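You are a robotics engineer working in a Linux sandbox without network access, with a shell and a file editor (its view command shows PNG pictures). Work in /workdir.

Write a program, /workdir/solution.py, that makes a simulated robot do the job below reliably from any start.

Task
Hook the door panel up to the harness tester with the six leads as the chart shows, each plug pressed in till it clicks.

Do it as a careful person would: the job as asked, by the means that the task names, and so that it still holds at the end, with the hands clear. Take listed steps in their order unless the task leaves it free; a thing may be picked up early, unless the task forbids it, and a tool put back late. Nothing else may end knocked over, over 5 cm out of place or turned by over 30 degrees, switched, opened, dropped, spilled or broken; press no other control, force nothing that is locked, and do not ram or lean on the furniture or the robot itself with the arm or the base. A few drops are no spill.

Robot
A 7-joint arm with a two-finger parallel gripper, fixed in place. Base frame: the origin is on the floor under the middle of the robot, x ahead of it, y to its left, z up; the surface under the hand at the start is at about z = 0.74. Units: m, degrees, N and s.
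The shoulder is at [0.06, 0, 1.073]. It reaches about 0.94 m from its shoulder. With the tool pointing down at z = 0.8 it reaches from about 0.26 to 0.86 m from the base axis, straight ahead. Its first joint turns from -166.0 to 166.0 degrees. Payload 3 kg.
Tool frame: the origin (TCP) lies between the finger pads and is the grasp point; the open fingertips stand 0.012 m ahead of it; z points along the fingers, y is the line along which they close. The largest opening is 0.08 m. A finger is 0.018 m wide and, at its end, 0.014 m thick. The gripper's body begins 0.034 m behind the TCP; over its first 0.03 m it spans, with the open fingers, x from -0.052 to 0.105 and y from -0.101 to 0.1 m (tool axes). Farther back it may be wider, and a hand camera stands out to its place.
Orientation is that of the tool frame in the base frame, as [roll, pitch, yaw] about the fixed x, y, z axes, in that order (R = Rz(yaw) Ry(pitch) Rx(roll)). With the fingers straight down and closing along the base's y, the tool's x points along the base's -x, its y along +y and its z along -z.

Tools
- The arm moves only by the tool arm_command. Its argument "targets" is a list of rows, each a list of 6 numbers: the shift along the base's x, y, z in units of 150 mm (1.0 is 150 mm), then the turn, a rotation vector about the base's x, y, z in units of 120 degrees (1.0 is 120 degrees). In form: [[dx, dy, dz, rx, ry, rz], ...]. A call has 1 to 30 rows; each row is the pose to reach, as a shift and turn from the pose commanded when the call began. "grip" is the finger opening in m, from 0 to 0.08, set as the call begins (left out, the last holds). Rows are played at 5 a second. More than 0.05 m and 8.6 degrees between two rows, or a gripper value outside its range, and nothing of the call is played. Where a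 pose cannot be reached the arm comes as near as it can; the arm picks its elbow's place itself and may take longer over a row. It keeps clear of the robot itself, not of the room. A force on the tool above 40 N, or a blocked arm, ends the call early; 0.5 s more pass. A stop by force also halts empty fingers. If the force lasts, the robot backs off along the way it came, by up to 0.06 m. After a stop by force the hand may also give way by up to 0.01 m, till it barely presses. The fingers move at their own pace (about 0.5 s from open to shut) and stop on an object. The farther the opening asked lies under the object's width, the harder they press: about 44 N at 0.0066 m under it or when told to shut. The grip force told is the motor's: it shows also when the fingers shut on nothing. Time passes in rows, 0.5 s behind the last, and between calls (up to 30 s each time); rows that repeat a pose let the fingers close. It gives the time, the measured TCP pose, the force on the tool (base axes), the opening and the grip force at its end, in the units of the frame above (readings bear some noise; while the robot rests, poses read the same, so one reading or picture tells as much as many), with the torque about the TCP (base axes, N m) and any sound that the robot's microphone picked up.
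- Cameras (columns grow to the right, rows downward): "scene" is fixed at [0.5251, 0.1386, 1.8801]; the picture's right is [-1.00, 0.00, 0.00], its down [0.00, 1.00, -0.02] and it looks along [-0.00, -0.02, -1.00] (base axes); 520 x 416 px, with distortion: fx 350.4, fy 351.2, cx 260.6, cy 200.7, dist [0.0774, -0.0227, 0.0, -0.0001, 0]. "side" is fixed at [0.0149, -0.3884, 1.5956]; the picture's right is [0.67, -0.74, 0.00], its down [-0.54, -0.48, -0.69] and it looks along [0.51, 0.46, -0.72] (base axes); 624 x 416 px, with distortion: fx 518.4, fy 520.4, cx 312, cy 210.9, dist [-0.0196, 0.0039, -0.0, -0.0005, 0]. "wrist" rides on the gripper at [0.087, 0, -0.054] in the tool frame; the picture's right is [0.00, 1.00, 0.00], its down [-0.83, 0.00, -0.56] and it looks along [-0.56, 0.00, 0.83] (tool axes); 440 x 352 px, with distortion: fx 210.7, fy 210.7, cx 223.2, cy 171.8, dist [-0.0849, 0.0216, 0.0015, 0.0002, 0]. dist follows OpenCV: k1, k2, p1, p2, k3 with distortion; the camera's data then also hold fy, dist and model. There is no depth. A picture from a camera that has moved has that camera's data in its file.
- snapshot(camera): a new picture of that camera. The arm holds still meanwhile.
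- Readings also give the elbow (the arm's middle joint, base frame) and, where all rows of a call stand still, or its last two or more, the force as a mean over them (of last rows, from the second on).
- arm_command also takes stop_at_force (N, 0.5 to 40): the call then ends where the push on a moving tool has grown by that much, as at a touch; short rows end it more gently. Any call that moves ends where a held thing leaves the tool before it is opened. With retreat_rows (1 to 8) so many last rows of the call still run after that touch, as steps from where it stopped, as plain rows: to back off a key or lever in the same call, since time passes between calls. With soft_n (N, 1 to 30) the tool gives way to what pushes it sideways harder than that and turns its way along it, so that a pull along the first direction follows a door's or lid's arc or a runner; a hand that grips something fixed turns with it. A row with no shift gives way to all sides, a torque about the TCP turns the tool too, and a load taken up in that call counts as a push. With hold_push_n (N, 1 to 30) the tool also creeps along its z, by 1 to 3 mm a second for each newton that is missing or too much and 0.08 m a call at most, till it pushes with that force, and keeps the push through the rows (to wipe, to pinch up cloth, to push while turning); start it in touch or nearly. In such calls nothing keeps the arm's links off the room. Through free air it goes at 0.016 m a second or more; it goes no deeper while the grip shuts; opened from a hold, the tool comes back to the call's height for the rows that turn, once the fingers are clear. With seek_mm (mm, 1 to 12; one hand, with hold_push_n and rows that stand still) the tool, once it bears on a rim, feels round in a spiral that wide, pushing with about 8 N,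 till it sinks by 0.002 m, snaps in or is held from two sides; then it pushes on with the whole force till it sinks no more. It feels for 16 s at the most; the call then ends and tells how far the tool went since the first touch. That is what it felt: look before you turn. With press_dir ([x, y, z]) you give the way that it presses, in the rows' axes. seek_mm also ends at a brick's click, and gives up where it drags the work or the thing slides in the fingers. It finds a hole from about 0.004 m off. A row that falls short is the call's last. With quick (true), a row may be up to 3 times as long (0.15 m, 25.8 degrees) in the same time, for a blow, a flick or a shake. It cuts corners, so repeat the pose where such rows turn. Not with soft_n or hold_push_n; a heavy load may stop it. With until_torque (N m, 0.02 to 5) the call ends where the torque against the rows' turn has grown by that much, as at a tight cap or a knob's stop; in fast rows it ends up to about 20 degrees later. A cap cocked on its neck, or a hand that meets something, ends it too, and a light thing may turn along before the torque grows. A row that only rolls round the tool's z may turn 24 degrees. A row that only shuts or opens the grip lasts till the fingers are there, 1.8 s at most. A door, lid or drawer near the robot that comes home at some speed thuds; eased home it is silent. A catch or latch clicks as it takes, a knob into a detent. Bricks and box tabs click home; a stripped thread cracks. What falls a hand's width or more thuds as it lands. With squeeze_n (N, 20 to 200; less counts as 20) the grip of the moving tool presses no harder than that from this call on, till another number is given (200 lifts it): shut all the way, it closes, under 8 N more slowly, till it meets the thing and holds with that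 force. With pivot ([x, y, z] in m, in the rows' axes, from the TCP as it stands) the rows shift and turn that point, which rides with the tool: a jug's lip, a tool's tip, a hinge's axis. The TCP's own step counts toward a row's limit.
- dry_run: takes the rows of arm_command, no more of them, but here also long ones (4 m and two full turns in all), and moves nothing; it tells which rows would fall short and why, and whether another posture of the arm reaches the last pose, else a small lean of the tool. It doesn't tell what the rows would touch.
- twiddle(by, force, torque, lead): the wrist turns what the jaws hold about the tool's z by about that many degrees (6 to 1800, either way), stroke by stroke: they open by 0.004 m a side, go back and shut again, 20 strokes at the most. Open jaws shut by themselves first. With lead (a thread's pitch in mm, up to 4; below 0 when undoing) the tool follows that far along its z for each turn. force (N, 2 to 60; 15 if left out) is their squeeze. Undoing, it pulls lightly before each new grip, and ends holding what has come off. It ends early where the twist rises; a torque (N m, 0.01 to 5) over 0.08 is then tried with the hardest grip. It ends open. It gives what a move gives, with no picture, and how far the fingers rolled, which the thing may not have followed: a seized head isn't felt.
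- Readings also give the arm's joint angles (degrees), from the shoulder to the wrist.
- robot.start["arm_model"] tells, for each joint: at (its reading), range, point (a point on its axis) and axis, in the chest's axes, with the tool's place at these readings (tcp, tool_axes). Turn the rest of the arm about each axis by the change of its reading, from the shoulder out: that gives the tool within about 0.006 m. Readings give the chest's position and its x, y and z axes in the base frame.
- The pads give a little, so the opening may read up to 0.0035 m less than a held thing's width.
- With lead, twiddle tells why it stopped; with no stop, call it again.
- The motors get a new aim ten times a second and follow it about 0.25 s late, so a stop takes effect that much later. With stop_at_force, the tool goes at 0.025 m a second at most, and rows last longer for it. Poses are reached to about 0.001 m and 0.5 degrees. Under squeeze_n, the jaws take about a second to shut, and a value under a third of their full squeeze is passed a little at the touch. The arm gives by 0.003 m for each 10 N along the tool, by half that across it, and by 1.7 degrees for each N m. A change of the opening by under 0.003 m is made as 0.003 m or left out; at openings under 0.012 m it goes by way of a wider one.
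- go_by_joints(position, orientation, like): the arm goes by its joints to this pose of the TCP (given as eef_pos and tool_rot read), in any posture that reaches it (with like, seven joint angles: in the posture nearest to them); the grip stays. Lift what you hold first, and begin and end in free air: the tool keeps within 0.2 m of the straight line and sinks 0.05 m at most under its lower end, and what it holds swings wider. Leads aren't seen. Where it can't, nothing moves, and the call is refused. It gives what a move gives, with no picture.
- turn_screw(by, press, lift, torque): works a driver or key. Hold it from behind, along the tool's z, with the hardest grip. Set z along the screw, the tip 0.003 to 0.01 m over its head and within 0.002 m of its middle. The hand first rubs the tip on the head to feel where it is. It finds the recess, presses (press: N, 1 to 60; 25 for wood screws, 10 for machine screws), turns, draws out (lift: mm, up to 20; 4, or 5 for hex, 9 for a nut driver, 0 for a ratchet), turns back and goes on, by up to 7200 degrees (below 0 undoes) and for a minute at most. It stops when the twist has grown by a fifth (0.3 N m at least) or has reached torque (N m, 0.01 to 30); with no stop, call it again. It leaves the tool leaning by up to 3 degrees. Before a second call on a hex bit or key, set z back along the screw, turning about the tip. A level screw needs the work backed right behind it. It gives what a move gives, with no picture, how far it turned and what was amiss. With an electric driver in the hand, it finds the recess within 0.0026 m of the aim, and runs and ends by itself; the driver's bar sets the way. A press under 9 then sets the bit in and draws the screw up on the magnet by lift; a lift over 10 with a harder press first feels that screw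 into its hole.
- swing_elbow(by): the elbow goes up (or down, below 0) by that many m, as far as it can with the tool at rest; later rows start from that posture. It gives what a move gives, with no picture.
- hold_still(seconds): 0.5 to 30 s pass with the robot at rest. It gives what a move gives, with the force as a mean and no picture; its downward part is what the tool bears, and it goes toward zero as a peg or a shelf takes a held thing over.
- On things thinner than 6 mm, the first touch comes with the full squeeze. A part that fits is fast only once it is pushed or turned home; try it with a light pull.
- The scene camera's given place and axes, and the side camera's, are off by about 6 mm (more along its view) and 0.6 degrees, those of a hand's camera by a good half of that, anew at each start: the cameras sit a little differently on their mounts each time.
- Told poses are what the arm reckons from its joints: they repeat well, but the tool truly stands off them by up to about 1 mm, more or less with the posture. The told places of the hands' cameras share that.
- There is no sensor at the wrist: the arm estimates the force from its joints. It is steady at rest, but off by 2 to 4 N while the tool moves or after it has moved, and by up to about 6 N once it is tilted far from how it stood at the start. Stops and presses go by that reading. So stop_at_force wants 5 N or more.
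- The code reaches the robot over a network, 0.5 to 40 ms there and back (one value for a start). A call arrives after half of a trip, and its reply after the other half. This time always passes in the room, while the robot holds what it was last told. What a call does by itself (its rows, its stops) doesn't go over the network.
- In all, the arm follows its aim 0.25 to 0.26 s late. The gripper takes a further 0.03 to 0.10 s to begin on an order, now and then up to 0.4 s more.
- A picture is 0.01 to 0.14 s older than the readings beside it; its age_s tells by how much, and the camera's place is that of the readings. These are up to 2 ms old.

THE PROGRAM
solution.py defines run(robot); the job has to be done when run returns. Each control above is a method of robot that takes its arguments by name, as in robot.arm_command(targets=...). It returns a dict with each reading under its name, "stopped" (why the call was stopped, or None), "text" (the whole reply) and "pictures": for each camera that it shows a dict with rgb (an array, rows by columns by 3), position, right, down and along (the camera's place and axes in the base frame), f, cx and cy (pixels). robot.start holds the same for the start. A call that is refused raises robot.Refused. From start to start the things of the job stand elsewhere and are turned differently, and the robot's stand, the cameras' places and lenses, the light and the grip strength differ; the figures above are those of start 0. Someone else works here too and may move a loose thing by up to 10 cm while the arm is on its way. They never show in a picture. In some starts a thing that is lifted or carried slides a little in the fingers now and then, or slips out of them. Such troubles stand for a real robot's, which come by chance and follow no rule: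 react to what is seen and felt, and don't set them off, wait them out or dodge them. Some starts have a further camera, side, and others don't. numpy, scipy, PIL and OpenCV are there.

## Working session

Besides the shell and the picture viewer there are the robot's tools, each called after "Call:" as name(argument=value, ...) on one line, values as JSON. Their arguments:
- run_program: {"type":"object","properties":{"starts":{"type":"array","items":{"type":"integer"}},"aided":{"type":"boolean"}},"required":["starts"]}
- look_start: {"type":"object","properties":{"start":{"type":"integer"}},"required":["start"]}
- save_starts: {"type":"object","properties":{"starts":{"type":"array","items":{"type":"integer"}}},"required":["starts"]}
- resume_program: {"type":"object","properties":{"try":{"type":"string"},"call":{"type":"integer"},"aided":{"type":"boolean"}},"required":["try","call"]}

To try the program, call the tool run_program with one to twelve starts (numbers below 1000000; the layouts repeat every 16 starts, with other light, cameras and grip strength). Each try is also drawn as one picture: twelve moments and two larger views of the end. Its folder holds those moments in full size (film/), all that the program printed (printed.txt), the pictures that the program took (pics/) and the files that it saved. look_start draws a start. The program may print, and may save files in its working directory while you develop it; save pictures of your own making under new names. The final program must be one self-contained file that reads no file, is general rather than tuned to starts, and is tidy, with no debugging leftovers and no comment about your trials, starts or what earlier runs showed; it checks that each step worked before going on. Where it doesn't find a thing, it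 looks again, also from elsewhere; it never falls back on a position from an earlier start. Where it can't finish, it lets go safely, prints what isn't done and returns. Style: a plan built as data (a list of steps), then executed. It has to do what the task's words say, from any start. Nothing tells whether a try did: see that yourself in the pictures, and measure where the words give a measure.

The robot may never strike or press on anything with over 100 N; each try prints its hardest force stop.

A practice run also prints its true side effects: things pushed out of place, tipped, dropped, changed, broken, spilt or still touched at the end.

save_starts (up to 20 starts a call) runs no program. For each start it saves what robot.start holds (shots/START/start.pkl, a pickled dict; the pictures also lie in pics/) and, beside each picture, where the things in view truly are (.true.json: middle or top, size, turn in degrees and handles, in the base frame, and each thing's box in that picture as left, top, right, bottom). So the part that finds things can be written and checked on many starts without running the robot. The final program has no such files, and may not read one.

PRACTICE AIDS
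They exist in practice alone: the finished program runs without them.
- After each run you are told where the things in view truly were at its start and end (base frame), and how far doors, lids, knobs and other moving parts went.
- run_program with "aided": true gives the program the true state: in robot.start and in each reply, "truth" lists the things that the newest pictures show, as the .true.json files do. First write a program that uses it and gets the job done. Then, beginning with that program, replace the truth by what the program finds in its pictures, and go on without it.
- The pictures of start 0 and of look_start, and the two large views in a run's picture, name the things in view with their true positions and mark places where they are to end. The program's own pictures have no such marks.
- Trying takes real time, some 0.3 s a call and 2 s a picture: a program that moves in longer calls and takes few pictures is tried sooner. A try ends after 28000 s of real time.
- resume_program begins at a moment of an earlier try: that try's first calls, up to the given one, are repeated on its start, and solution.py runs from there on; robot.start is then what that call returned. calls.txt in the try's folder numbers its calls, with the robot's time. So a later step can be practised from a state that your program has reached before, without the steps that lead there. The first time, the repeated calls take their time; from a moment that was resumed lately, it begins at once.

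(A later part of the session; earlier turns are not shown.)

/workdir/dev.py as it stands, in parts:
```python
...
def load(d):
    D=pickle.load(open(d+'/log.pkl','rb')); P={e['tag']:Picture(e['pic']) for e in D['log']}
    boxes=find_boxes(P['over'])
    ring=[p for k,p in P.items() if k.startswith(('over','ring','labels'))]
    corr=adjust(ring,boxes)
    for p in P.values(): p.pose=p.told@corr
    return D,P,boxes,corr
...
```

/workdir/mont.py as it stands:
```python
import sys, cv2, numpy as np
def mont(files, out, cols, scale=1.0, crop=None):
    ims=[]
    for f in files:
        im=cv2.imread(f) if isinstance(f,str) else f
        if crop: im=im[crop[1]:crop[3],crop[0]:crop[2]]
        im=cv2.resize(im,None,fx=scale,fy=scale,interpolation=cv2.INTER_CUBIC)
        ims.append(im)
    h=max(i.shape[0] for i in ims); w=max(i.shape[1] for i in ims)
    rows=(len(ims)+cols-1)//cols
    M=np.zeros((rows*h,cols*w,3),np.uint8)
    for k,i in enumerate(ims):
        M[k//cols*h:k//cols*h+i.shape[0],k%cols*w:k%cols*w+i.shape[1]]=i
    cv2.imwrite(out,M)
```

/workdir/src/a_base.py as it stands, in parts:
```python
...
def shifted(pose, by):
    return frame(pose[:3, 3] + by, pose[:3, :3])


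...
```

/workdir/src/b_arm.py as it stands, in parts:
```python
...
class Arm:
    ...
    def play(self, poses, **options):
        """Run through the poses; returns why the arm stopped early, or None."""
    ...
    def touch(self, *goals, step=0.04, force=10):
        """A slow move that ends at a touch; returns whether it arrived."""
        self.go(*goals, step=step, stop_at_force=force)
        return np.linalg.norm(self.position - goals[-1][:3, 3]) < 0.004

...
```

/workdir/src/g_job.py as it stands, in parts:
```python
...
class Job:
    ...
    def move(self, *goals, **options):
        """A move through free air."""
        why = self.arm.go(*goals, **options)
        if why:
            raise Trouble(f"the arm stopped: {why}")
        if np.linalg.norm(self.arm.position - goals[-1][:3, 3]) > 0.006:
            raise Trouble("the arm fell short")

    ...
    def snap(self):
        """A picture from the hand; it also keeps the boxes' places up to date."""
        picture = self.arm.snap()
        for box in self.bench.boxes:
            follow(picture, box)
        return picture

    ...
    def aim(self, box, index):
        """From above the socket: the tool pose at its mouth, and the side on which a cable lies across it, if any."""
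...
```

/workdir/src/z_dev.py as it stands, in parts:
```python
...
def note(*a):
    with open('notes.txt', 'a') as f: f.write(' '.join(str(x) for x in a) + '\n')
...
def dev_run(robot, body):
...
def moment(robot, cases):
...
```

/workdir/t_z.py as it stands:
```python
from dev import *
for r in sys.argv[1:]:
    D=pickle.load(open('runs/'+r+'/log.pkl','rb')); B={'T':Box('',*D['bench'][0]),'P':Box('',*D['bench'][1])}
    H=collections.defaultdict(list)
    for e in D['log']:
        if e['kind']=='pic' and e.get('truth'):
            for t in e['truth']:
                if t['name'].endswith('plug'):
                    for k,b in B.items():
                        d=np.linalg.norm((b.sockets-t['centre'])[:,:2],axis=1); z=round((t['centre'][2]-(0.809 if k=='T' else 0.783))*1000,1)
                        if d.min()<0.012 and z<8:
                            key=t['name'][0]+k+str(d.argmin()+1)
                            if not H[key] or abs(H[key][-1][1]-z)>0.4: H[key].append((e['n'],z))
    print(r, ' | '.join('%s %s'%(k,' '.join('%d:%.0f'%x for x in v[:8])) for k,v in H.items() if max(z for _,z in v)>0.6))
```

View /workdir/v/s32.png

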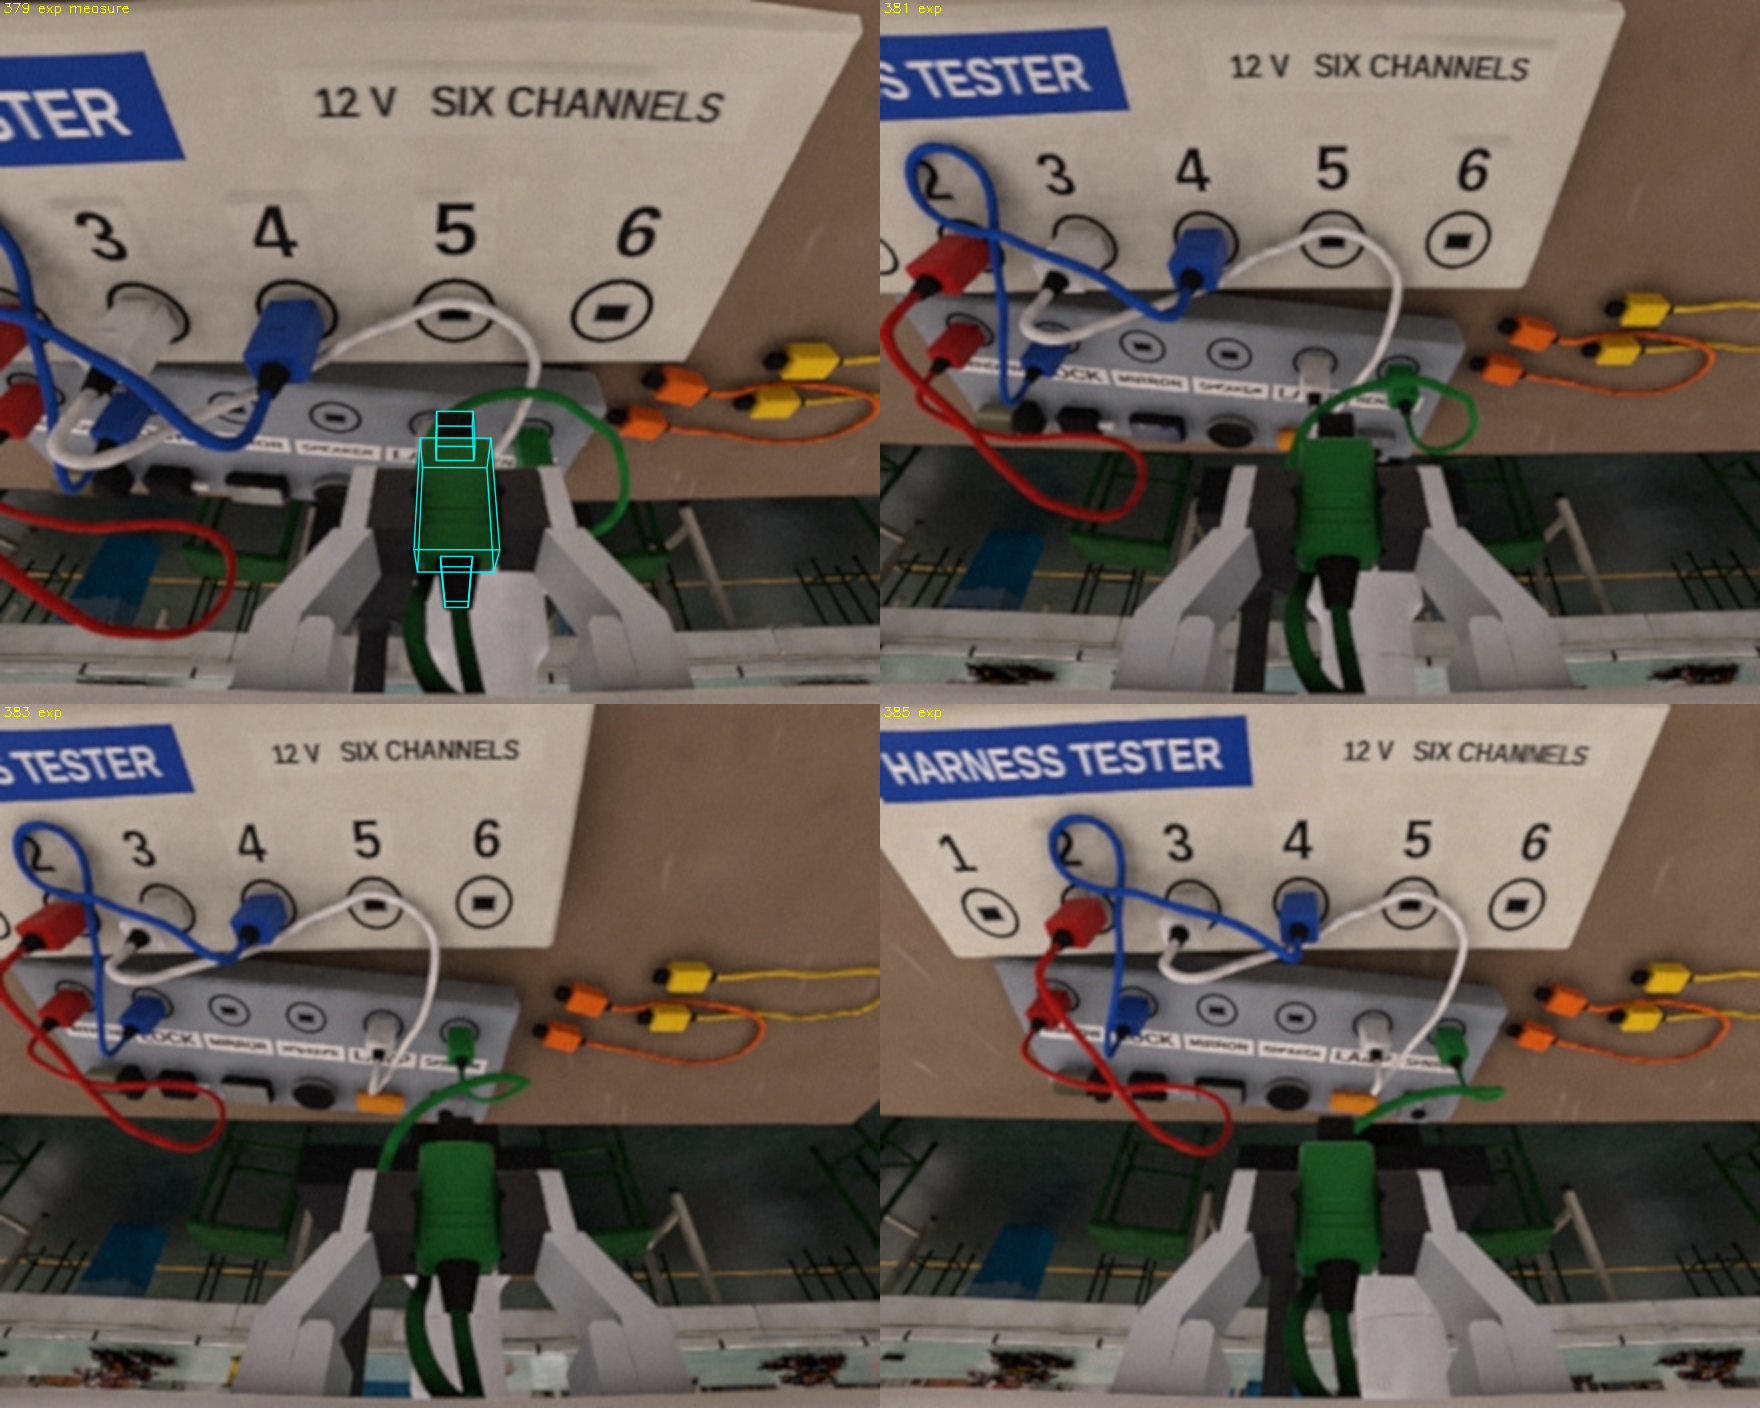

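View /workdir/v/s34.png

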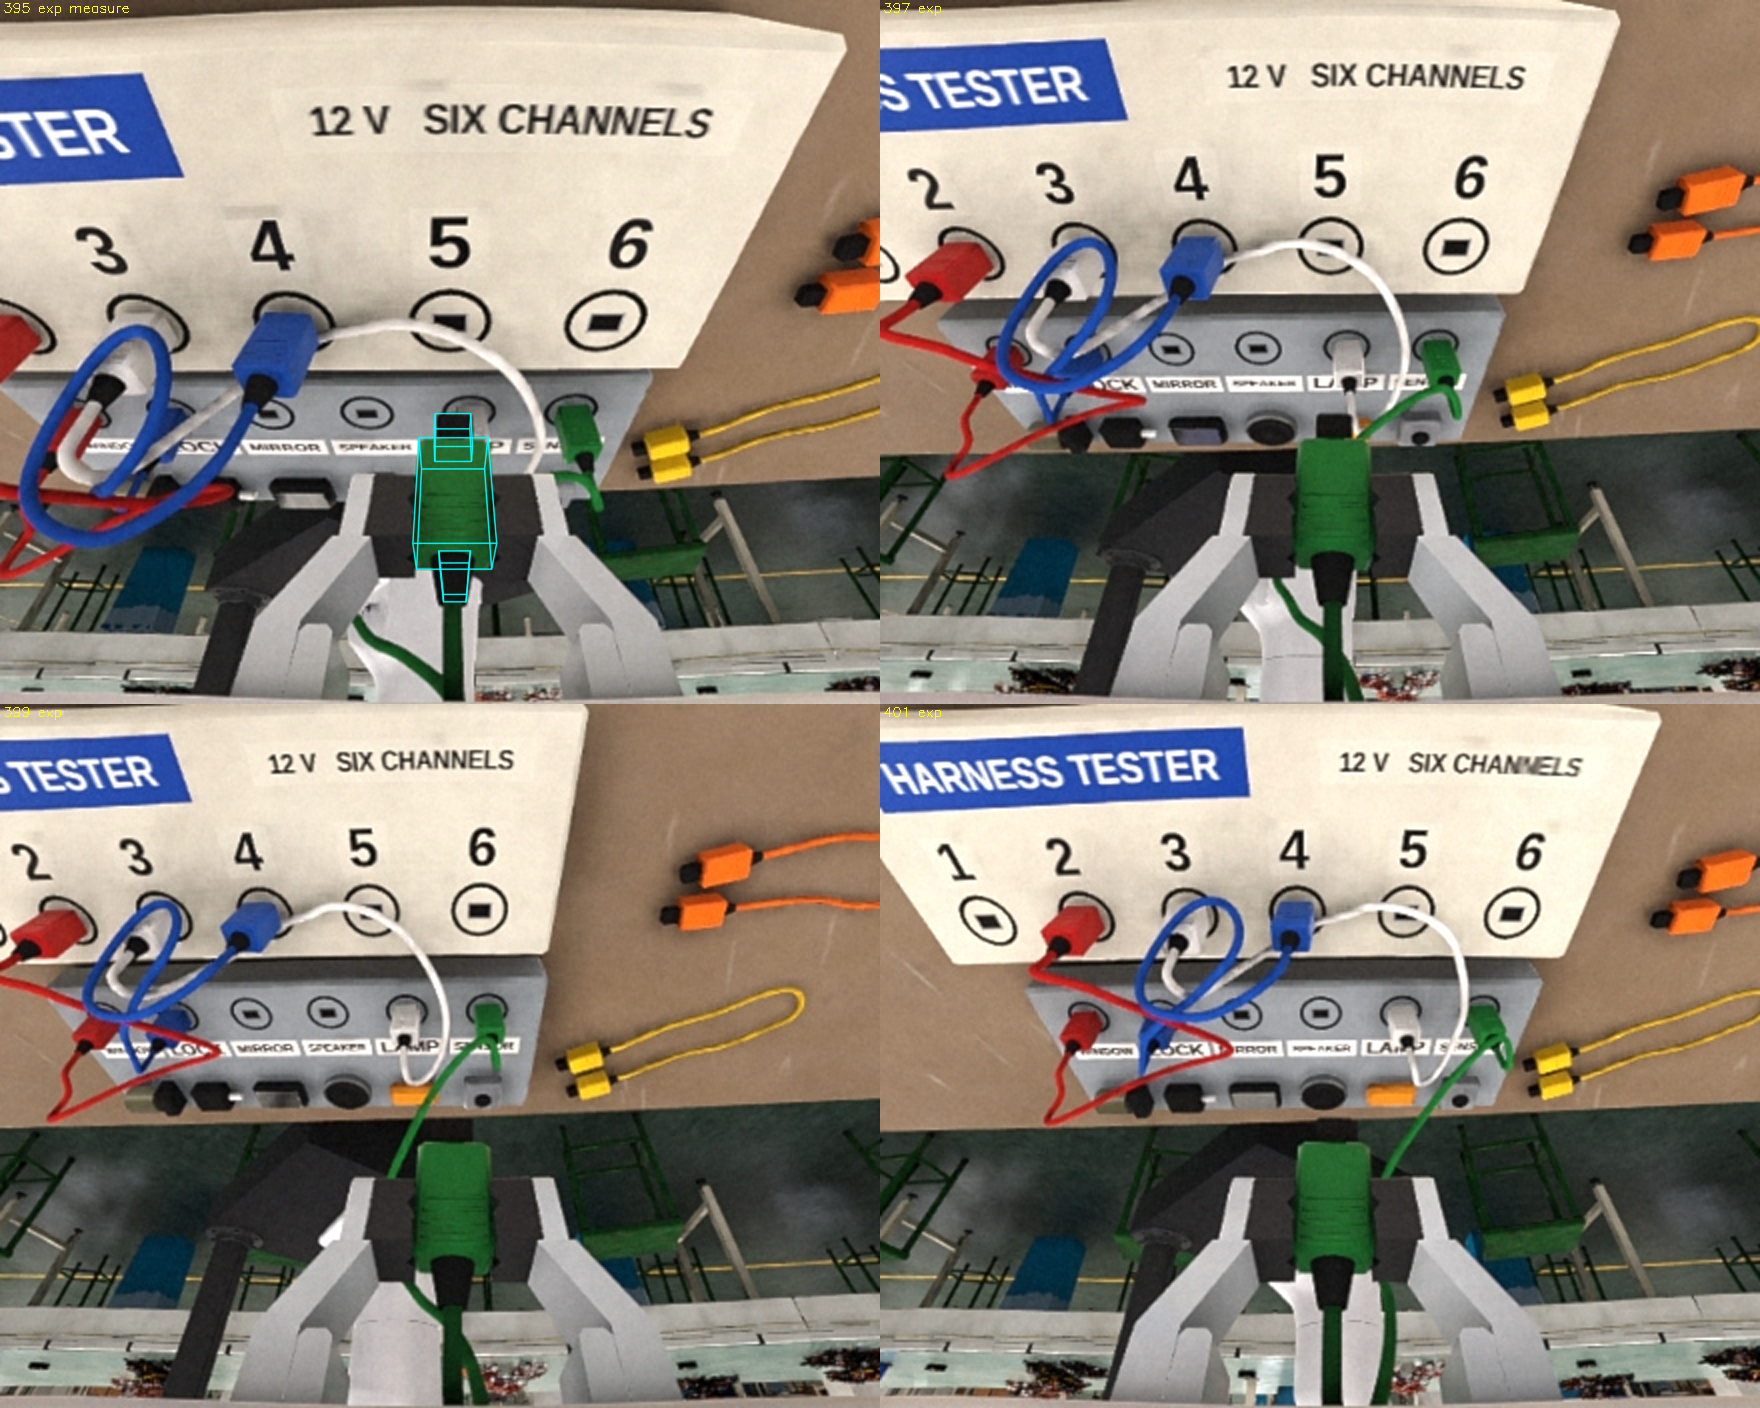

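View /workdir/v/s39.png

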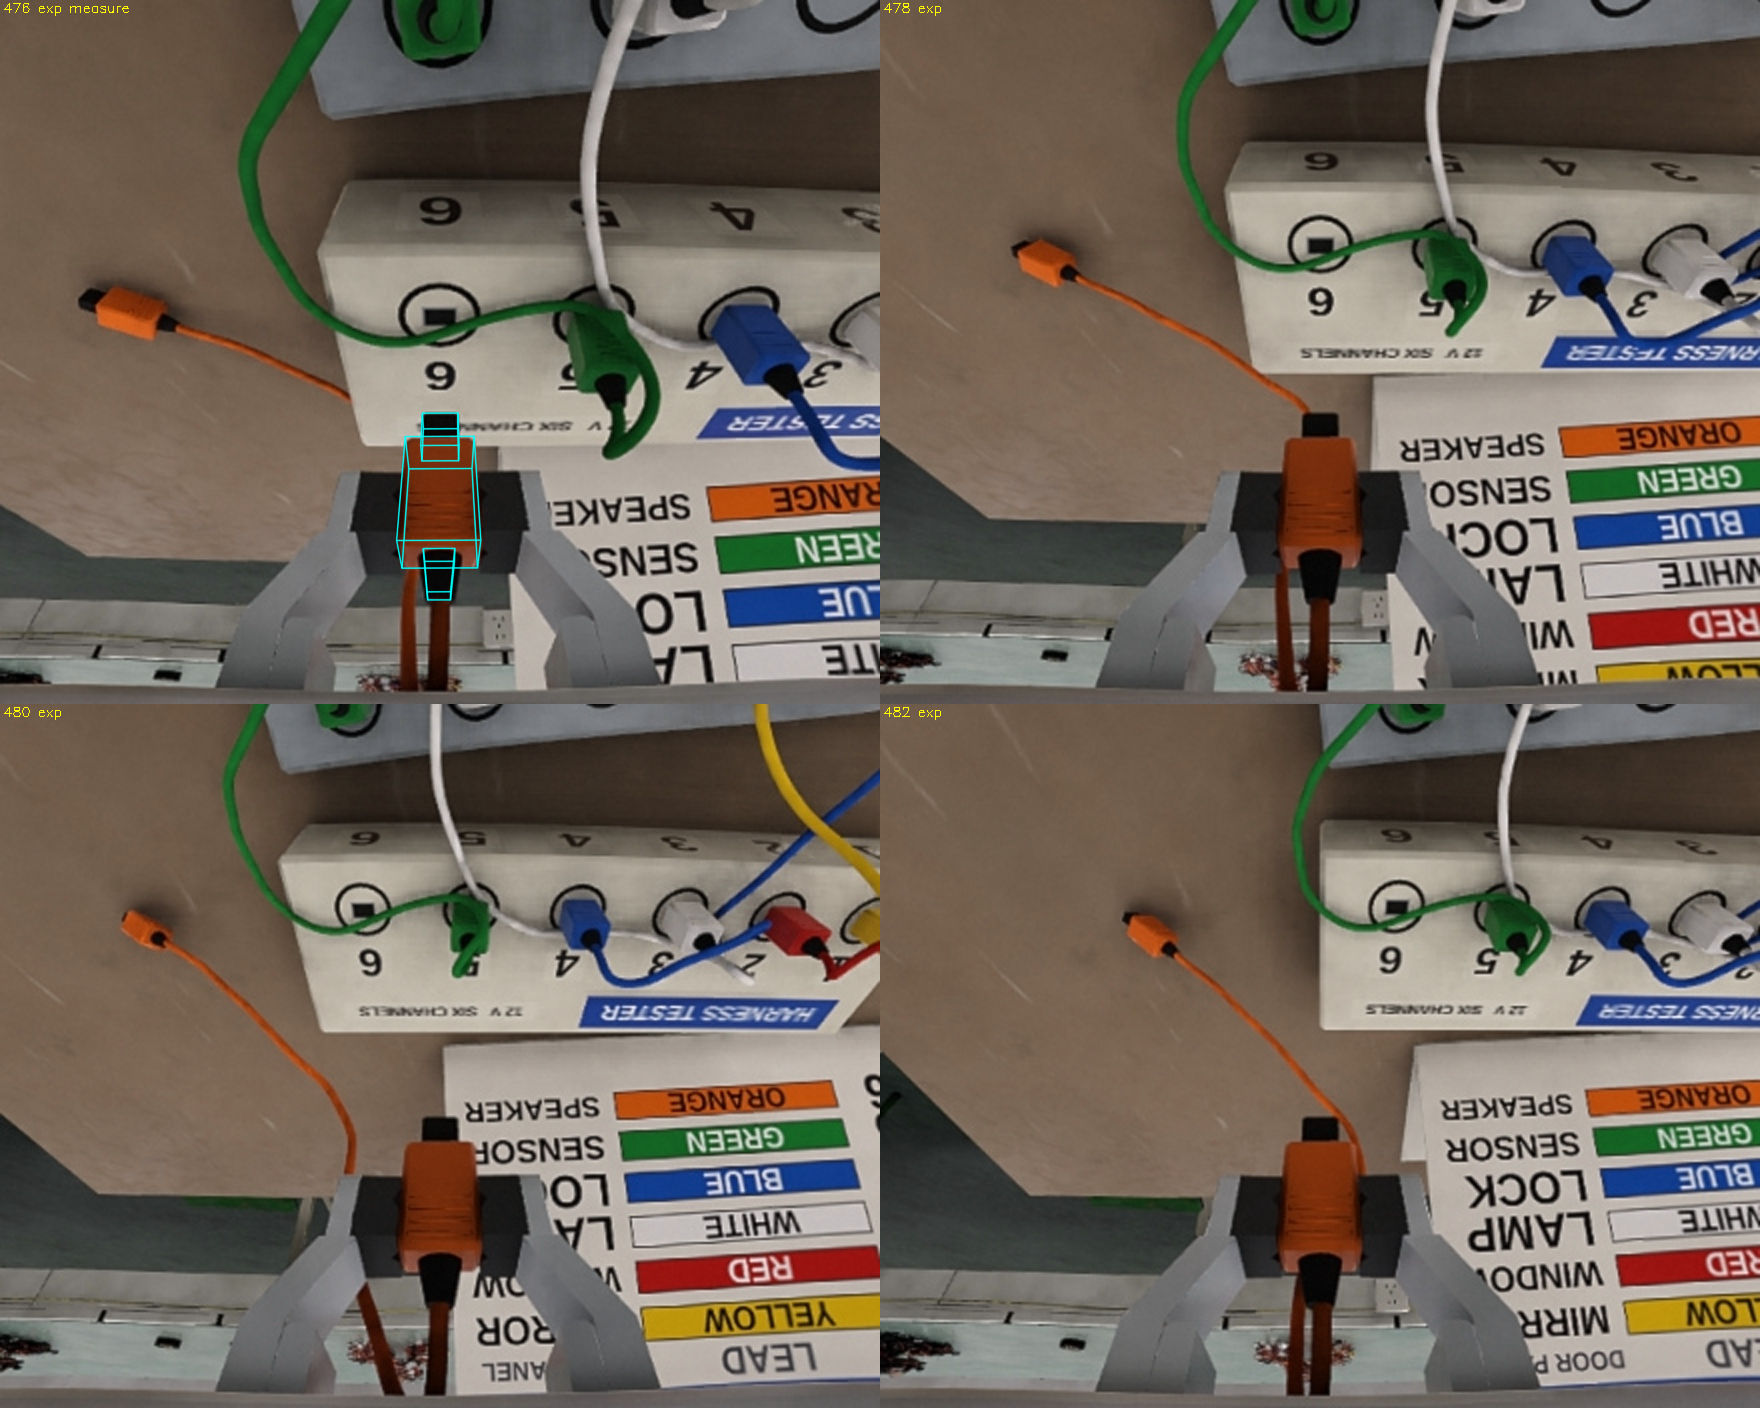

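```bash
cd /workdir && for d in runs/031_start*; do echo "## $d"; awk '/^==/{s=$2" "$3" "$4} /cable@/{print "   ", s, $0} /drawn out/{print "      ", s, $0}' $d/notes.txt; done; python t_z.py 031 2>&1 | tail -30
```

```text
## runs/031_start28
    blue tester 4   cable@249 -99
    red tester 2   cable@306 -64
    orange panel 4   cable@515 22
## runs/031_start29
    white tester 3   cable@103 -87
       white tester 3   drawn out@112
    white tester 3   cable@114 98
       blue panel 2   drawn out@181
    red tester 2   cable@474 -112
       red tester 2   drawn out@483
    green panel 6   cable@515 3
       green panel 6   drawn out@524
    green panel 6   cable@526 3
       green panel 6   drawn out@535
    green panel 6   cable@537 3
    yellow tester 1   cable@610 -152
       yellow tester 1   drawn out@618
    yellow tester 1   cable@620 -152
       yellow tester 1   drawn out@628
    yellow tester 1   cable@630 -152
    yellow tester 1   cable@638 -152
    red panel 1   cable@811 -2
## runs/031_start30
       blue panel 2   drawn out@116
    blue tester 4   cable@150 103
    green tester 5   cable@300 153
       green tester 5   drawn out@308
    green tester 5   cable@310 158
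       green tester 5   drawn out@319
    yellow panel 3   cable@421 -6
       yellow panel 3   drawn out@430
    orange tester 6   cable@462 -57
## runs/031_start31
    white tester 3   cable@71 108
       white tester 3   drawn out@155
       blue panel 2   drawn out@206
    blue tester 4   cable@235 113
    yellow panel 3   cable@457 14
       yellow panel 3   drawn out@465
    yellow panel 3   cable@467 -176
## runs/031_start32
    blue tester 4   cable@170 -166
    red tester 2   cable@227 -46
    green tester 5   cable@288 169
    green tester 5   cable@370 179
       green tester 5   drawn out@378
    green tester 5   cable@380 179
    yellow panel 3   cable@469 -8
    orange tester 6   cable@502 164
       orange tester 6   drawn out@510
    orange panel 4   cable@549 37
    orange panel 4   cable@557 37
## runs/031_start33
    blue tester 4   cable@134 -16
    red tester 2   cable@193 -121
    orange tester 6   cable@346 -6
## runs/031_start34
    green tester 5   cable@386 153
       green tester 5   drawn out@394
    green tester 5   cable@396 153
       green tester 5   drawn out@405
    green tester 5   cable@407 153
    yellow panel 3   cable@472 -93
       yellow panel 3   drawn out@480
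    yellow panel 3   cable@482 -78
    orange panel 4   cable@558 102
## runs/031_start35
    red tester 2   cable@200 -99
    orange tester 6   cable@411 -134
       orange tester 6   drawn out@420
    orange tester 6   cable@422 -124
## runs/031_start36
    red tester 2   cable@276 -90
       red tester 2   drawn out@285
    red tester 2   cable@287 -45
## runs/031_start37
    green tester 5   cable@325 21
       green tester 5   drawn out@333
    green tester 5   cable@335 16
    orange tester 6   cable@431 6
    orange panel 4   cable@462 29
## runs/031_start38
    blue tester 4   cable@147 28
    yellow panel 3   cable@394 9
       yellow panel 3   drawn out@402
    orange panel 4   cable@463 14
## runs/031_start39
    blue tester 4   cable@127 1
       blue tester 4   drawn out@135
    blue tester 4   cable@137 171
       blue tester 4   drawn out@145
    blue tester 4   cable@147 171
    green tester 5   cable@288 -179
       green tester 5   drawn out@296
    green tester 5   cable@298 136
    orange tester 6   cable@456 46
       orange tester 6   drawn out@465
    orange tester 6   cable@467 21
       orange tester 6   drawn out@475
    orange tester 6   cable@477 21
       orange tester 6   drawn out@535
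    orange tester 6   cable@537 -144
    orange panel 4   cable@571 59
       orange panel 4   drawn out@579
Traceback (most recent call last):
  File "/workdir/t_z.py", line 3, in <module>
    D=pickle.load(open('runs/'+r+'/log.pkl','rb')); B={'T':Box('',*D['bench'][0]),'P':Box('',*D['bench'][1])}
                  ~~~~^^^^^^^^^^^^^^^^^^^^^^^^^^^
FileNotFoundError: [Errno 2] No such file or directory: 'runs/031/log.pkl'
```

```bash
cd /workdir && cat t_end.py; ls runs/031_start32 runs/031_start32/film | head -40; cat dev.py
```

```text
from dev import *
ims=[]
for r in ('022_start16','022_start19','023_start21','023_start22'):
    D=pickle.load(open('runs/'+r+'/log.pkl','rb'))
    P=[e for e in D['log'] if e['kind']=='pic' and e['cam']=='wrist' and 'inspect' in ' '.join(e['stack'])] or [e for e in D['log'] if e['kind']=='pic' and e['cam']=='wrist'][-2:]
    for e in (P[0],P[-1]): ims.append(cv2.resize(e['pic']['rgb'][...,::-1],None,fx=1.1,fy=1.1,interpolation=cv2.INTER_CUBIC))
mont(ims,'v/show.png',4,1)
runs/031_start32:
calls.txt
film.png
notes.txt
printed.txt
solution.py
import pickle,sys,time,glob,json
for f in sorted(glob.glob('/workdir/src/[a-y]_*.py')): exec(open(f).read(),globals())
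from mont import mont
np.set_printoptions(precision=4,suppress=True,linewidth=160)
def load(d):
    D=pickle.load(open(d+'/log.pkl','rb')); P={e['tag']:Picture(e['pic']) for e in D['log']}
    boxes=find_boxes(P['over'])
    ring=[p for k,p in P.items() if k.startswith(('over','ring','labels'))]
    corr=adjust(ring,boxes)
    for p in P.values(): p.pose=p.told@corr
    return D,P,boxes,corr
def balance_of(p,panel):
    lab=p.sample(p.rgb,plane_points(panel.pose,np.arange(-0.16,0.16,0.001),np.arange(-0.04,-0.027,0.001))).reshape(-1,3)
    g=lab.sum(1); w=lab[g>np.percentile(g,70)].mean(0); return w.mean()/w
def draw(im,p,T,sc=1,col=(255,255,0),off=(0,0)):
    for part in PLUG_PARTS[:3]:
        uv=(p.project(apply(T,part))-off+0.5)*sc-0.5
        for a,b in EDGES: cv2.line(im,tuple(np.rint(uv[a]*16).astype(int)),tuple(np.rint(uv[b]*16).astype(int)),col,1,cv2.LINE_AA,4)
def crop(p,T,r=32,sc=4):
    u,v=np.rint(p.project(T[:3,3])).astype(int)
    big=cv2.copyMakeBorder(p.rgb[...,::-1].astype(np.uint8),400,400,400,400,0)
    u=np.clip(u,-300,700);v=np.clip(v,-300,600)
    im=cv2.resize(big[v-r+400:v+r+400,u-r+400:u+r+400],None,fx=sc,fy=sc,interpolation=cv2.INTER_CUBIC); draw(im,p,T,sc,off=(u-r,v-r)); return im
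class Fake:
    def __init__(s): s.start=pickle.load(open(sorted(glob.glob('/workdir/shots/*/start.pkl'))[0],'rb'))
def offline(rundir,call,start=None):
    """A Job as it stood at a logged call (views = the two newest look pictures)."""
    D=pickle.load(open('/workdir/runs/%s/log.pkl'%rundir,'rb')); f=Fake()
    k=int(rundir.split('start')[1])
    for cand in (k,k%16):
        if glob.glob('/workdir/shots/%d/start.pkl'%cand): f.start=pickle.load(open('/workdir/shots/%d/start.pkl'%cand,'rb')); break
    job=Job(f); job.arm.correction,job.balance,job.wiring=D['corr'],D['balance'],D['wiring']
    b=job.bench=Bench(Box('tester',*D['bench'][0]),Box('panel',*D['bench'][1]),D['bench'][2])
    e=[e for e in D['log'] if e['kind']=='state' and e['n']<=call][-1]
    for box,face,place in zip(b.boxes,D['faces'],e['places']): box.face,box.place=face,place
    b.seated={(getattr(b,k[0]),k[1]):v for k,v in e['seated'].items()}
    job.last_seen=dict(e['last_seen']); b.litter={k:np.float32(v) for k,v in e['litter'].items()}; job.lead=e['tag'][0]
    job.views=[]
    for e in [e for e in D['log'] if e['kind']=='pic' and e['n']<=call and 'look_at' in e['stack']][-2:]:
        job.arm.state=dict([m for m in D['log'] if m['kind']=='move' and m['n']<e['n']][-1]['r'])
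        job.snap=lambda: Picture(e['pic'],D['corr']); job.views.append(job.view())
    job.arm.state=dict([m for m in D['log'] if m['kind']=='move' and m['n']<=call][-1]['r'])
    return job,Dls: cannot access 'runs/031_start32/film': No such file or directory
```

```bash
cd /workdir && cat > src/zz_run.py <<'EOF'
CASES = [(32, 378, 7), (34, 394, 7), (39, 475, 10), (30, 308, 7), (39, 296, 7), (35, 308, 7)]
def exp(robot):
    job, box, index = moment(robot, CASES); arm = job.arm
    pose, cable = job.aim(box, index)
    ex, ey = box.pose[:3, 0], box.pose[:3, 1]
    def at(x, y, z): return shifted(pose, (ex * x + ey * y + Z * z) / 1000)
    def look():
        job.move(at(0, 0, 45), step=0.02); arm.play([arm.pose] * 5); return job.aim(box, index)[1]
    def plough(a, b, down=0):
        job.move(at(*a, 34), at(*a, 19), step=0.015)
        arm.touch(at(*a, 1.2)); arm.touch(at(*b, 1.2)); job.snap()
        if down: arm.touch(at(*b, -down)); job.snap()
        job.move(at(*b, 30), step=0.01)
        note('plough', a, b, look())
    plough((0, 20), (0, -38), 10)
    plough((0, -20), (0, 45))
def run(robot): dev_run(robot, exp)
EOF
./build.sh; cat build.sh
```

```text
#!/bin/bash
cd /workdir; cat src/[a-y]_*.py src/z_dev.py src/zz_run.py > solution.py; python -c "import ast;ast.parse(open('solution.py').read())" && python -m pyflakes solution.py 2>/dev/null | head
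```

Call:
resume_program(try="031_start32", call=378, aided=true)

```text
start 32: the program ran to its end; ended at 813 s after 20 calls; force stops 0; side effects: hk green lead a is still touched; hk green lead is still touched; picture: runs/041_start32/film.png
truly, at the start (base frame, m): red lead middle [0.433, 0.527, 0.745]; red plug middle [0.411, 0.418, 0.747], turned 69.0 degrees; red plug middle [0.451, 0.417, 0.747], turned -1.0 degrees; green lead middle [0.494, 0.555, 0.744]; green plug middle [0.529, 0.455, 0.747], turned -42.0 degrees; green plug middle [0.565, 0.463, 0.747], turned 117.0 degrees; white lead middle [0.645, 0.487, 0.743]; white plug middle [0.603, 0.382, 0.747], turned -175.0 degrees; white plug middle [0.642, 0.374, 0.747], turned -60.0 degrees; yellow lead middle [0.483, -0.266, 0.743]; yellow plug middle [0.46, -0.156, 0.747], turned 95.0 degrees; yellow plug middle [0.5, -0.155, 0.747], turned -156.0 degrees; orange lead middle [0.439, -0.184, 0.744]; orange plug middle [0.439, -0.072, 0.747], turned 70.0 degrees; orange plug middle [0.478, -0.083, 0.747], turned 105.0 degrees; blue lead middle [0.723, -0.23, 0.743]
truly, at the end (base frame, m): red lead middle [0.498, 0.21, 0.853]; red plug middle [0.497, 0.287, 0.783], turned -7.0 degrees; red plug middle [0.574, 0.225, 0.809], turned 0.0 degrees; green lead middle [0.534, 0.024, 0.849]; green plug middle [0.577, 0.056, 0.864], turned -178.0 degrees; green plug middle [0.464, 0.009, 0.783], turned -5.0 degrees; white lead middle [0.524, 0.099, 0.798]; white plug middle [0.471, 0.065, 0.783], turned -5.0 degrees; white plug middle [0.575, 0.168, 0.809], turned -178.0 degrees; yellow lead middle [0.483, -0.266, 0.743]; yellow plug middle [0.46, -0.156, 0.747], turned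 95.0 degrees; yellow plug middle [0.5, -0.155, 0.747], turned 176.0 degrees; orange lead middle [0.439, -0.184, 0.744]; orange plug middle [0.439, -0.072, 0.747], turned 69.0 degrees; orange plug middle [0.478, -0.083, 0.747], turned 105.0 degrees; blue lead middle [0.572, 0.19, 0.825]
```

Call:
resume_program(try="031_start34", call=394, aided=true)

```text
start 34: the program ran to its end; ended at 805 s after 20 calls; force stops 0; side effects: hk green lead b is still touched; hk green lead is still touched; picture: runs/042_start34/film.png
truly, at the start (base frame, m): red lead middle [0.047, 0.524, 0.743]; red plug middle [0.067, 0.414, 0.747], turned -125.0 degrees; red plug middle [0.105, 0.428, 0.747], turned -30.0 degrees; green lead middle [0.15, 0.627, 0.745]; green plug middle [0.175, 0.527, 0.747], turned 43.0 degrees; green plug middle [0.221, 0.531, 0.747], turned 33.0 degrees; white lead middle [0.163, 0.657, 0.744]; white plug middle [0.242, 0.577, 0.748], turned -37.0 degrees; white plug middle [0.264, 0.609, 0.747], turned 130.0 degrees; yellow lead middle [0.54, 0.044, 0.743]; yellow plug middle [0.43, 0.069, 0.747], turned -3.0 degrees; yellow plug middle [0.446, 0.106, 0.747], turned -61.0 degrees; orange lead middle [0.682, 0.093, 0.743]; orange plug middle [0.583, 0.147, 0.747], turned -19.0 degrees; orange plug middle [0.608, 0.178, 0.747], turned -77.0 degrees; blue lead middle [0.692, 0.251, 0.743]
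truly, at the end (base frame, m): red lead middle [0.313, 0.399, 0.84]; red plug middle [0.351, 0.455, 0.809], turned -139.0 degrees; red plug middle [0.255, 0.427, 0.783], turned 43.0 degrees; green lead middle [0.416, 0.285, 0.86]; green plug middle [0.445, 0.222, 0.783], turned -136.0 degrees; green plug middle [0.466, 0.331, 0.866], turned 43.0 degrees; white lead middle [0.427, 0.324, 0.82]; white plug middle [0.407, 0.263, 0.783], turned 45.0 degrees; white plug middle [0.389, 0.413, 0.809], turned -137.0 degrees; yellow lead middle [0.54, 0.044, 0.743]; yellow plug middle [0.43, 0.069, 0.747], turned -3.0 degrees; yellow plug middle [0.446, 0.106, 0.747], turned -62.0 degrees; orange lead middle [0.677, 0.102, 0.743]; orange plug middle [0.581, 0.164, 0.747], turned 89.0 degrees; orange plug middle [0.606, 0.182, 0.747], turned 104.0 degrees; blue lead middle [0.378, 0.397, 0.846]
```

Call:
resume_program(try="031_start39", call=475, aided=true)

```text
start 39: the program ran to its end; ended at 979 s after 20 calls; force stops 0; side effects: hk orange lead b is still touched; hk orange lead is still touched; picture: runs/043_start39/film.png
truly, at the start (base frame, m): red lead middle [0.064, 0.615, 0.743]; red plug middle [0.168, 0.572, 0.747], turned 132.0 degrees; red plug middle [0.176, 0.612, 0.747], turned -143.0 degrees; green lead middle [0.192, 0.619, 0.743]; green plug middle [0.196, 0.508, 0.747], turned 80.0 degrees; green plug middle [0.227, 0.534, 0.747], turned -162.0 degrees; white lead middle [0.212, 0.743, 0.743]; white plug middle [0.283, 0.656, 0.747], turned -114.0 degrees; white plug middle [0.309, 0.687, 0.747], turned 1.0 degrees; yellow lead middle [0.635, 0.056, 0.744]; yellow plug middle [0.567, 0.145, 0.747], turned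 40.0 degrees; yellow plug middle [0.592, 0.158, 0.747], turned -39.0 degrees; orange lead middle [0.615, 0.128, 0.743]; orange plug middle [0.543, 0.215, 0.747], turned 111.0 degrees; orange plug middle [0.578, 0.233, 0.747], turned 155.0 degrees; blue lead middle [0.818, 0.302, 0.743]
truly, at the end (base frame, m): red lead middle [0.326, 0.487, 0.876]; red plug middle [0.409, 0.527, 0.809], turned -137.0 degrees; red plug middle [0.286, 0.482, 0.783], turned 50.0 degrees; green lead middle [0.527, 0.336, 0.806]; green plug middle [0.527, 0.406, 0.811], turned -136.0 degrees; green plug middle [0.501, 0.304, 0.783], turned 52.0 degrees; white lead middle [0.477, 0.417, 0.816]; white plug middle [0.458, 0.34, 0.783], turned 53.0 degrees; white plug middle [0.448, 0.487, 0.809], turned 46.0 degrees; yellow lead middle [0.384, 0.502, 0.845]; yellow plug middle [0.37, 0.567, 0.809], turned -137.0 degrees; yellow plug middle [0.372, 0.411, 0.783], turned -129.0 degrees; orange lead middle [0.636, 0.386, 0.818]; orange plug middle [0.708, 0.271, 0.749], turned -163.0 degrees; orange plug middle [0.565, 0.366, 0.864], turned 44.0 degrees; blue lead middle [0.418, 0.479, 0.828]
```

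```bash
cd /workdir; cat > strip.py <<'EOF'
# usage: strip.py scale cols run1 run2 ... : all wrist pictures (upper part) of the runs
from dev import *
sc=float(sys.argv[1]); cols=int(sys.argv[2]); ims=[]
for r in sys.argv[3:]:
    D=pickle.load(open(glob.glob('runs/'+r+'*')[0]+'/log.pkl','rb'))
    P=[e for e in D['log'] if e['kind']=='pic' and e['cam']=='wrist'][:-1]
    for e in P:
        im=cv2.resize(e['pic']['rgb'][60:290,70:380,::-1].copy(),None,fx=sc,fy=sc,interpolation=cv2.INTER_CUBIC)
        cv2.putText(im,'%s %d'%(r,e['n']),(3,12),0,0.45,(0,0,255),1); ims.append(im)
    while len(ims)%cols: ims.append(ims[0]*0)
mont(ims,'v/show.png',cols,1)
EOF
python strip.py 1 6 041 042 043; cat runs/04[123]*/notes.txt
```

```text
  hold@379 [-1.6, 0.0, 9.1] 8 w1 ov204 guess [-2.0, 9.0] 10 match 0.26 used | err [-0.3, 0.1, 0.6] tilt 1 true 2
  cable@379 179
  hold@389 [-1.0, 0.1, 8.4] 7 w1 ov217 guess [-2.0, 9.0] 8 match 0.28 used | err [0.1, 0.0, -0.1] tilt 1 true 0
plough (0, 20) (0, -38) None
  hold@397 [-1.4, 0.2, 8.6] 7 w1 ov215 guess [-1.0, 8.0] 7 match 0.30 used | err [0.7, -0.2, -0.4] tilt 1 true 0
plough (0, -20) (0, 45) None
END seated 7 t 814 cpu 2
  hold@395 [-1.7, 0.1, 11.3] 7 w1 ov176 guess [-2.0, 9.0] 10 match 0.34 used | err [-1.2, 0.8, 0.7] tilt 3 true 3
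  cable@395 153
  hold@405 [-1.5, -0.1, 10.3] 7 w1 ov190 guess [-2.0, 11.0] 7 match 0.34 used | err [-0.8, 1.0, -0.0] tilt 0 true 1
  cable@405 158
plough (0, 20) (0, -38) [-0.93969262 -0.34202014 -0.        ]
  hold@413 [-1.3, 0.0, 10.6] 7 w1 ov188 guess [-2.0, 10.0] 7 match 0.35 used | err [-0.2, 0.6, 0.2] tilt 0 true 1
  cable@413 158
plough (0, -20) (0, 45) [-0.93969262 -0.34202014 -0.        ]
END seated 7 t 805 cpu 1
  hold@476 [-0.3, 0.1, 9.5] 6 w1 ov201 guess [-2.0, 9.0] 10 match 0.36 used | err [-0.3, -0.2, 0.3] tilt 4 true 3
  cable@476 21
  hold@486 [-0.5, 0.3, 9.2] 6 w1 ov205 guess [-0.0, 10.0] 6 match 0.37 used | err [-0.1, 0.3, -0.4] tilt 0 true 1
plough (0, 20) (0, -38) None
  hold@494 [-0.4, 0.4, 9.5] 6 w1 ov201 guess [-0.0, 9.0] 6 match 0.37 used | err [-0.5, -0.1, -0.5] tilt 0 true 1
plough (0, -20) (0, 45) None
END seated 10 t 979 cpu 1
```

View /workdir/v/show.png

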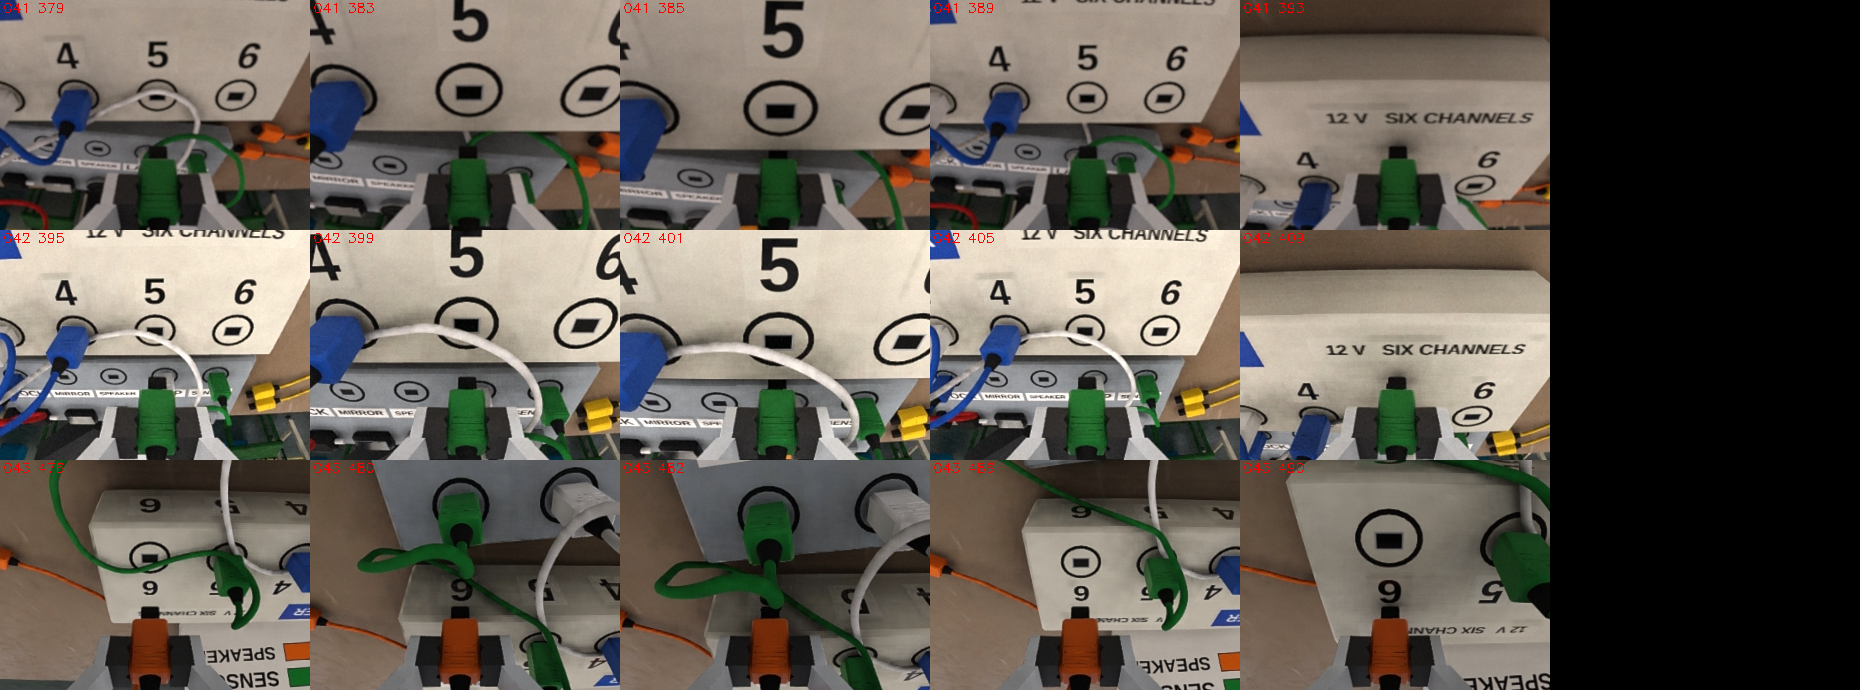

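```bash
cd /workdir && cat > src/zz_run.py <<'EOF'
CASES = [(32, 378, 7), (34, 394, 7), (39, 475, 10), (30, 308, 7), (39, 296, 7), (35, 308, 7)]
def exp(robot):
    job, box, index = moment(robot, CASES); arm = job.arm
    pose, cable = job.aim(box, index)
    ex, ey = box.pose[:3, 0], box.pose[:3, 1]
    def at(x, y, z): return shifted(pose, (ex * x + ey * y + Z * z) / 1000)
    def look():
        job.move(at(0, 0, 45), step=0.02); arm.play([arm.pose] * 5); return job.aim(box, index)[1]
    job.move(at(0, 20, 34), at(0, 20, 19), step=0.015)
    for p in [(0, 20, 1.2), (0, 5, 1.2), (0, -5, 1.2), (0, -15, 1.2), (0, -25, 1.2), (0, -33.5, 1.2), (0, -34, -12), (0, -45, -12), (0, -45, 30)]:
        note(p, arm.touch(at(*p))); job.snap()
    note(look())
def run(robot): dev_run(robot, exp)
EOF
./build.sh
```

```text
(no output)
```

Call:
resume_program(try="031_start34", call=394, aided=true)

```text
start 34: the program ran to its end; ended at 800 s after 24 calls; force stops 0; side effects: hk green lead b is still touched; hk green lead is still touched; picture: runs/044_start34/film.png
truly, at the start (base frame, m): red lead middle [0.047, 0.524, 0.743]; red plug middle [0.067, 0.414, 0.747], turned -125.0 degrees; red plug middle [0.105, 0.428, 0.747], turned -30.0 degrees; green lead middle [0.15, 0.627, 0.745]; green plug middle [0.175, 0.527, 0.747], turned 43.0 degrees; green plug middle [0.221, 0.531, 0.747], turned 33.0 degrees; white lead middle [0.163, 0.657, 0.744]; white plug middle [0.242, 0.577, 0.748], turned -37.0 degrees; white plug middle [0.264, 0.609, 0.747], turned 130.0 degrees; yellow lead middle [0.54, 0.044, 0.743]; yellow plug middle [0.43, 0.069, 0.747], turned -3.0 degrees; yellow plug middle [0.446, 0.106, 0.747], turned -61.0 degrees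; orange lead middle [0.682, 0.093, 0.743]; orange plug middle [0.583, 0.147, 0.747], turned -19.0 degrees; orange plug middle [0.608, 0.178, 0.747], turned -77.0 degrees; blue lead middle [0.692, 0.251, 0.743]
truly, at the end (base frame, m): red lead middle [0.313, 0.4, 0.839]; red plug middle [0.351, 0.455, 0.809], turned -139.0 degrees; red plug middle [0.255, 0.427, 0.783], turned 43.0 degrees; green lead middle [0.416, 0.285, 0.86]; green plug middle [0.445, 0.222, 0.783], turned -136.0 degrees; green plug middle [0.466, 0.331, 0.865], turned 43.0 degrees; white lead middle [0.424, 0.318, 0.818]; white plug middle [0.406, 0.263, 0.783], turned 44.0 degrees; white plug middle [0.389, 0.413, 0.809], turned -137.0 degrees; yellow lead middle [0.54, 0.044, 0.743]; yellow plug middle [0.43, 0.069, 0.747], turned -3.0 degrees; yellow plug middle [0.446, 0.106, 0.747], turned -62.0 degrees; orange lead middle [0.677, 0.102, 0.743]; orange plug middle [0.581, 0.164, 0.747], turned 89.0 degrees; orange plug middle [0.606, 0.182, 0.747], turned 104.0 degrees; blue lead middle [0.378, 0.396, 0.844]
```

```bash
cd /workdir && python strip.py 1.4 4 044; cat runs/044*/notes.txt
```

```text
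  hold@395 [-1.7, 0.1, 11.3] 7 w1 ov176 guess [-2.0, 9.0] 10 match 0.34 used | err [-1.2, 0.8, 0.7] tilt 3 true 3
  cable@395 153
(0, 20, 1.2) True
(0, 5, 1.2) True
(0, -5, 1.2) True
(0, -15, 1.2) True
(0, -25, 1.2) True
(0, -33.5, 1.2) True
   call 409 exp/touch F [0, 0, 4] stopped in row 1: the force on the tool changed by as much as was aske  []
(0, -34, -12) True
(0, -45, -12) True
(0, -45, 30) True
  hold@417 [-1.1, 0.3, 10.5] 7 w1 ov190 guess [-2.0, 11.0] 7 match 0.34 used | err [-0.7, 1.1, -0.3] tilt 1 true 1
None
END seated 7 t 800 cpu 1
```

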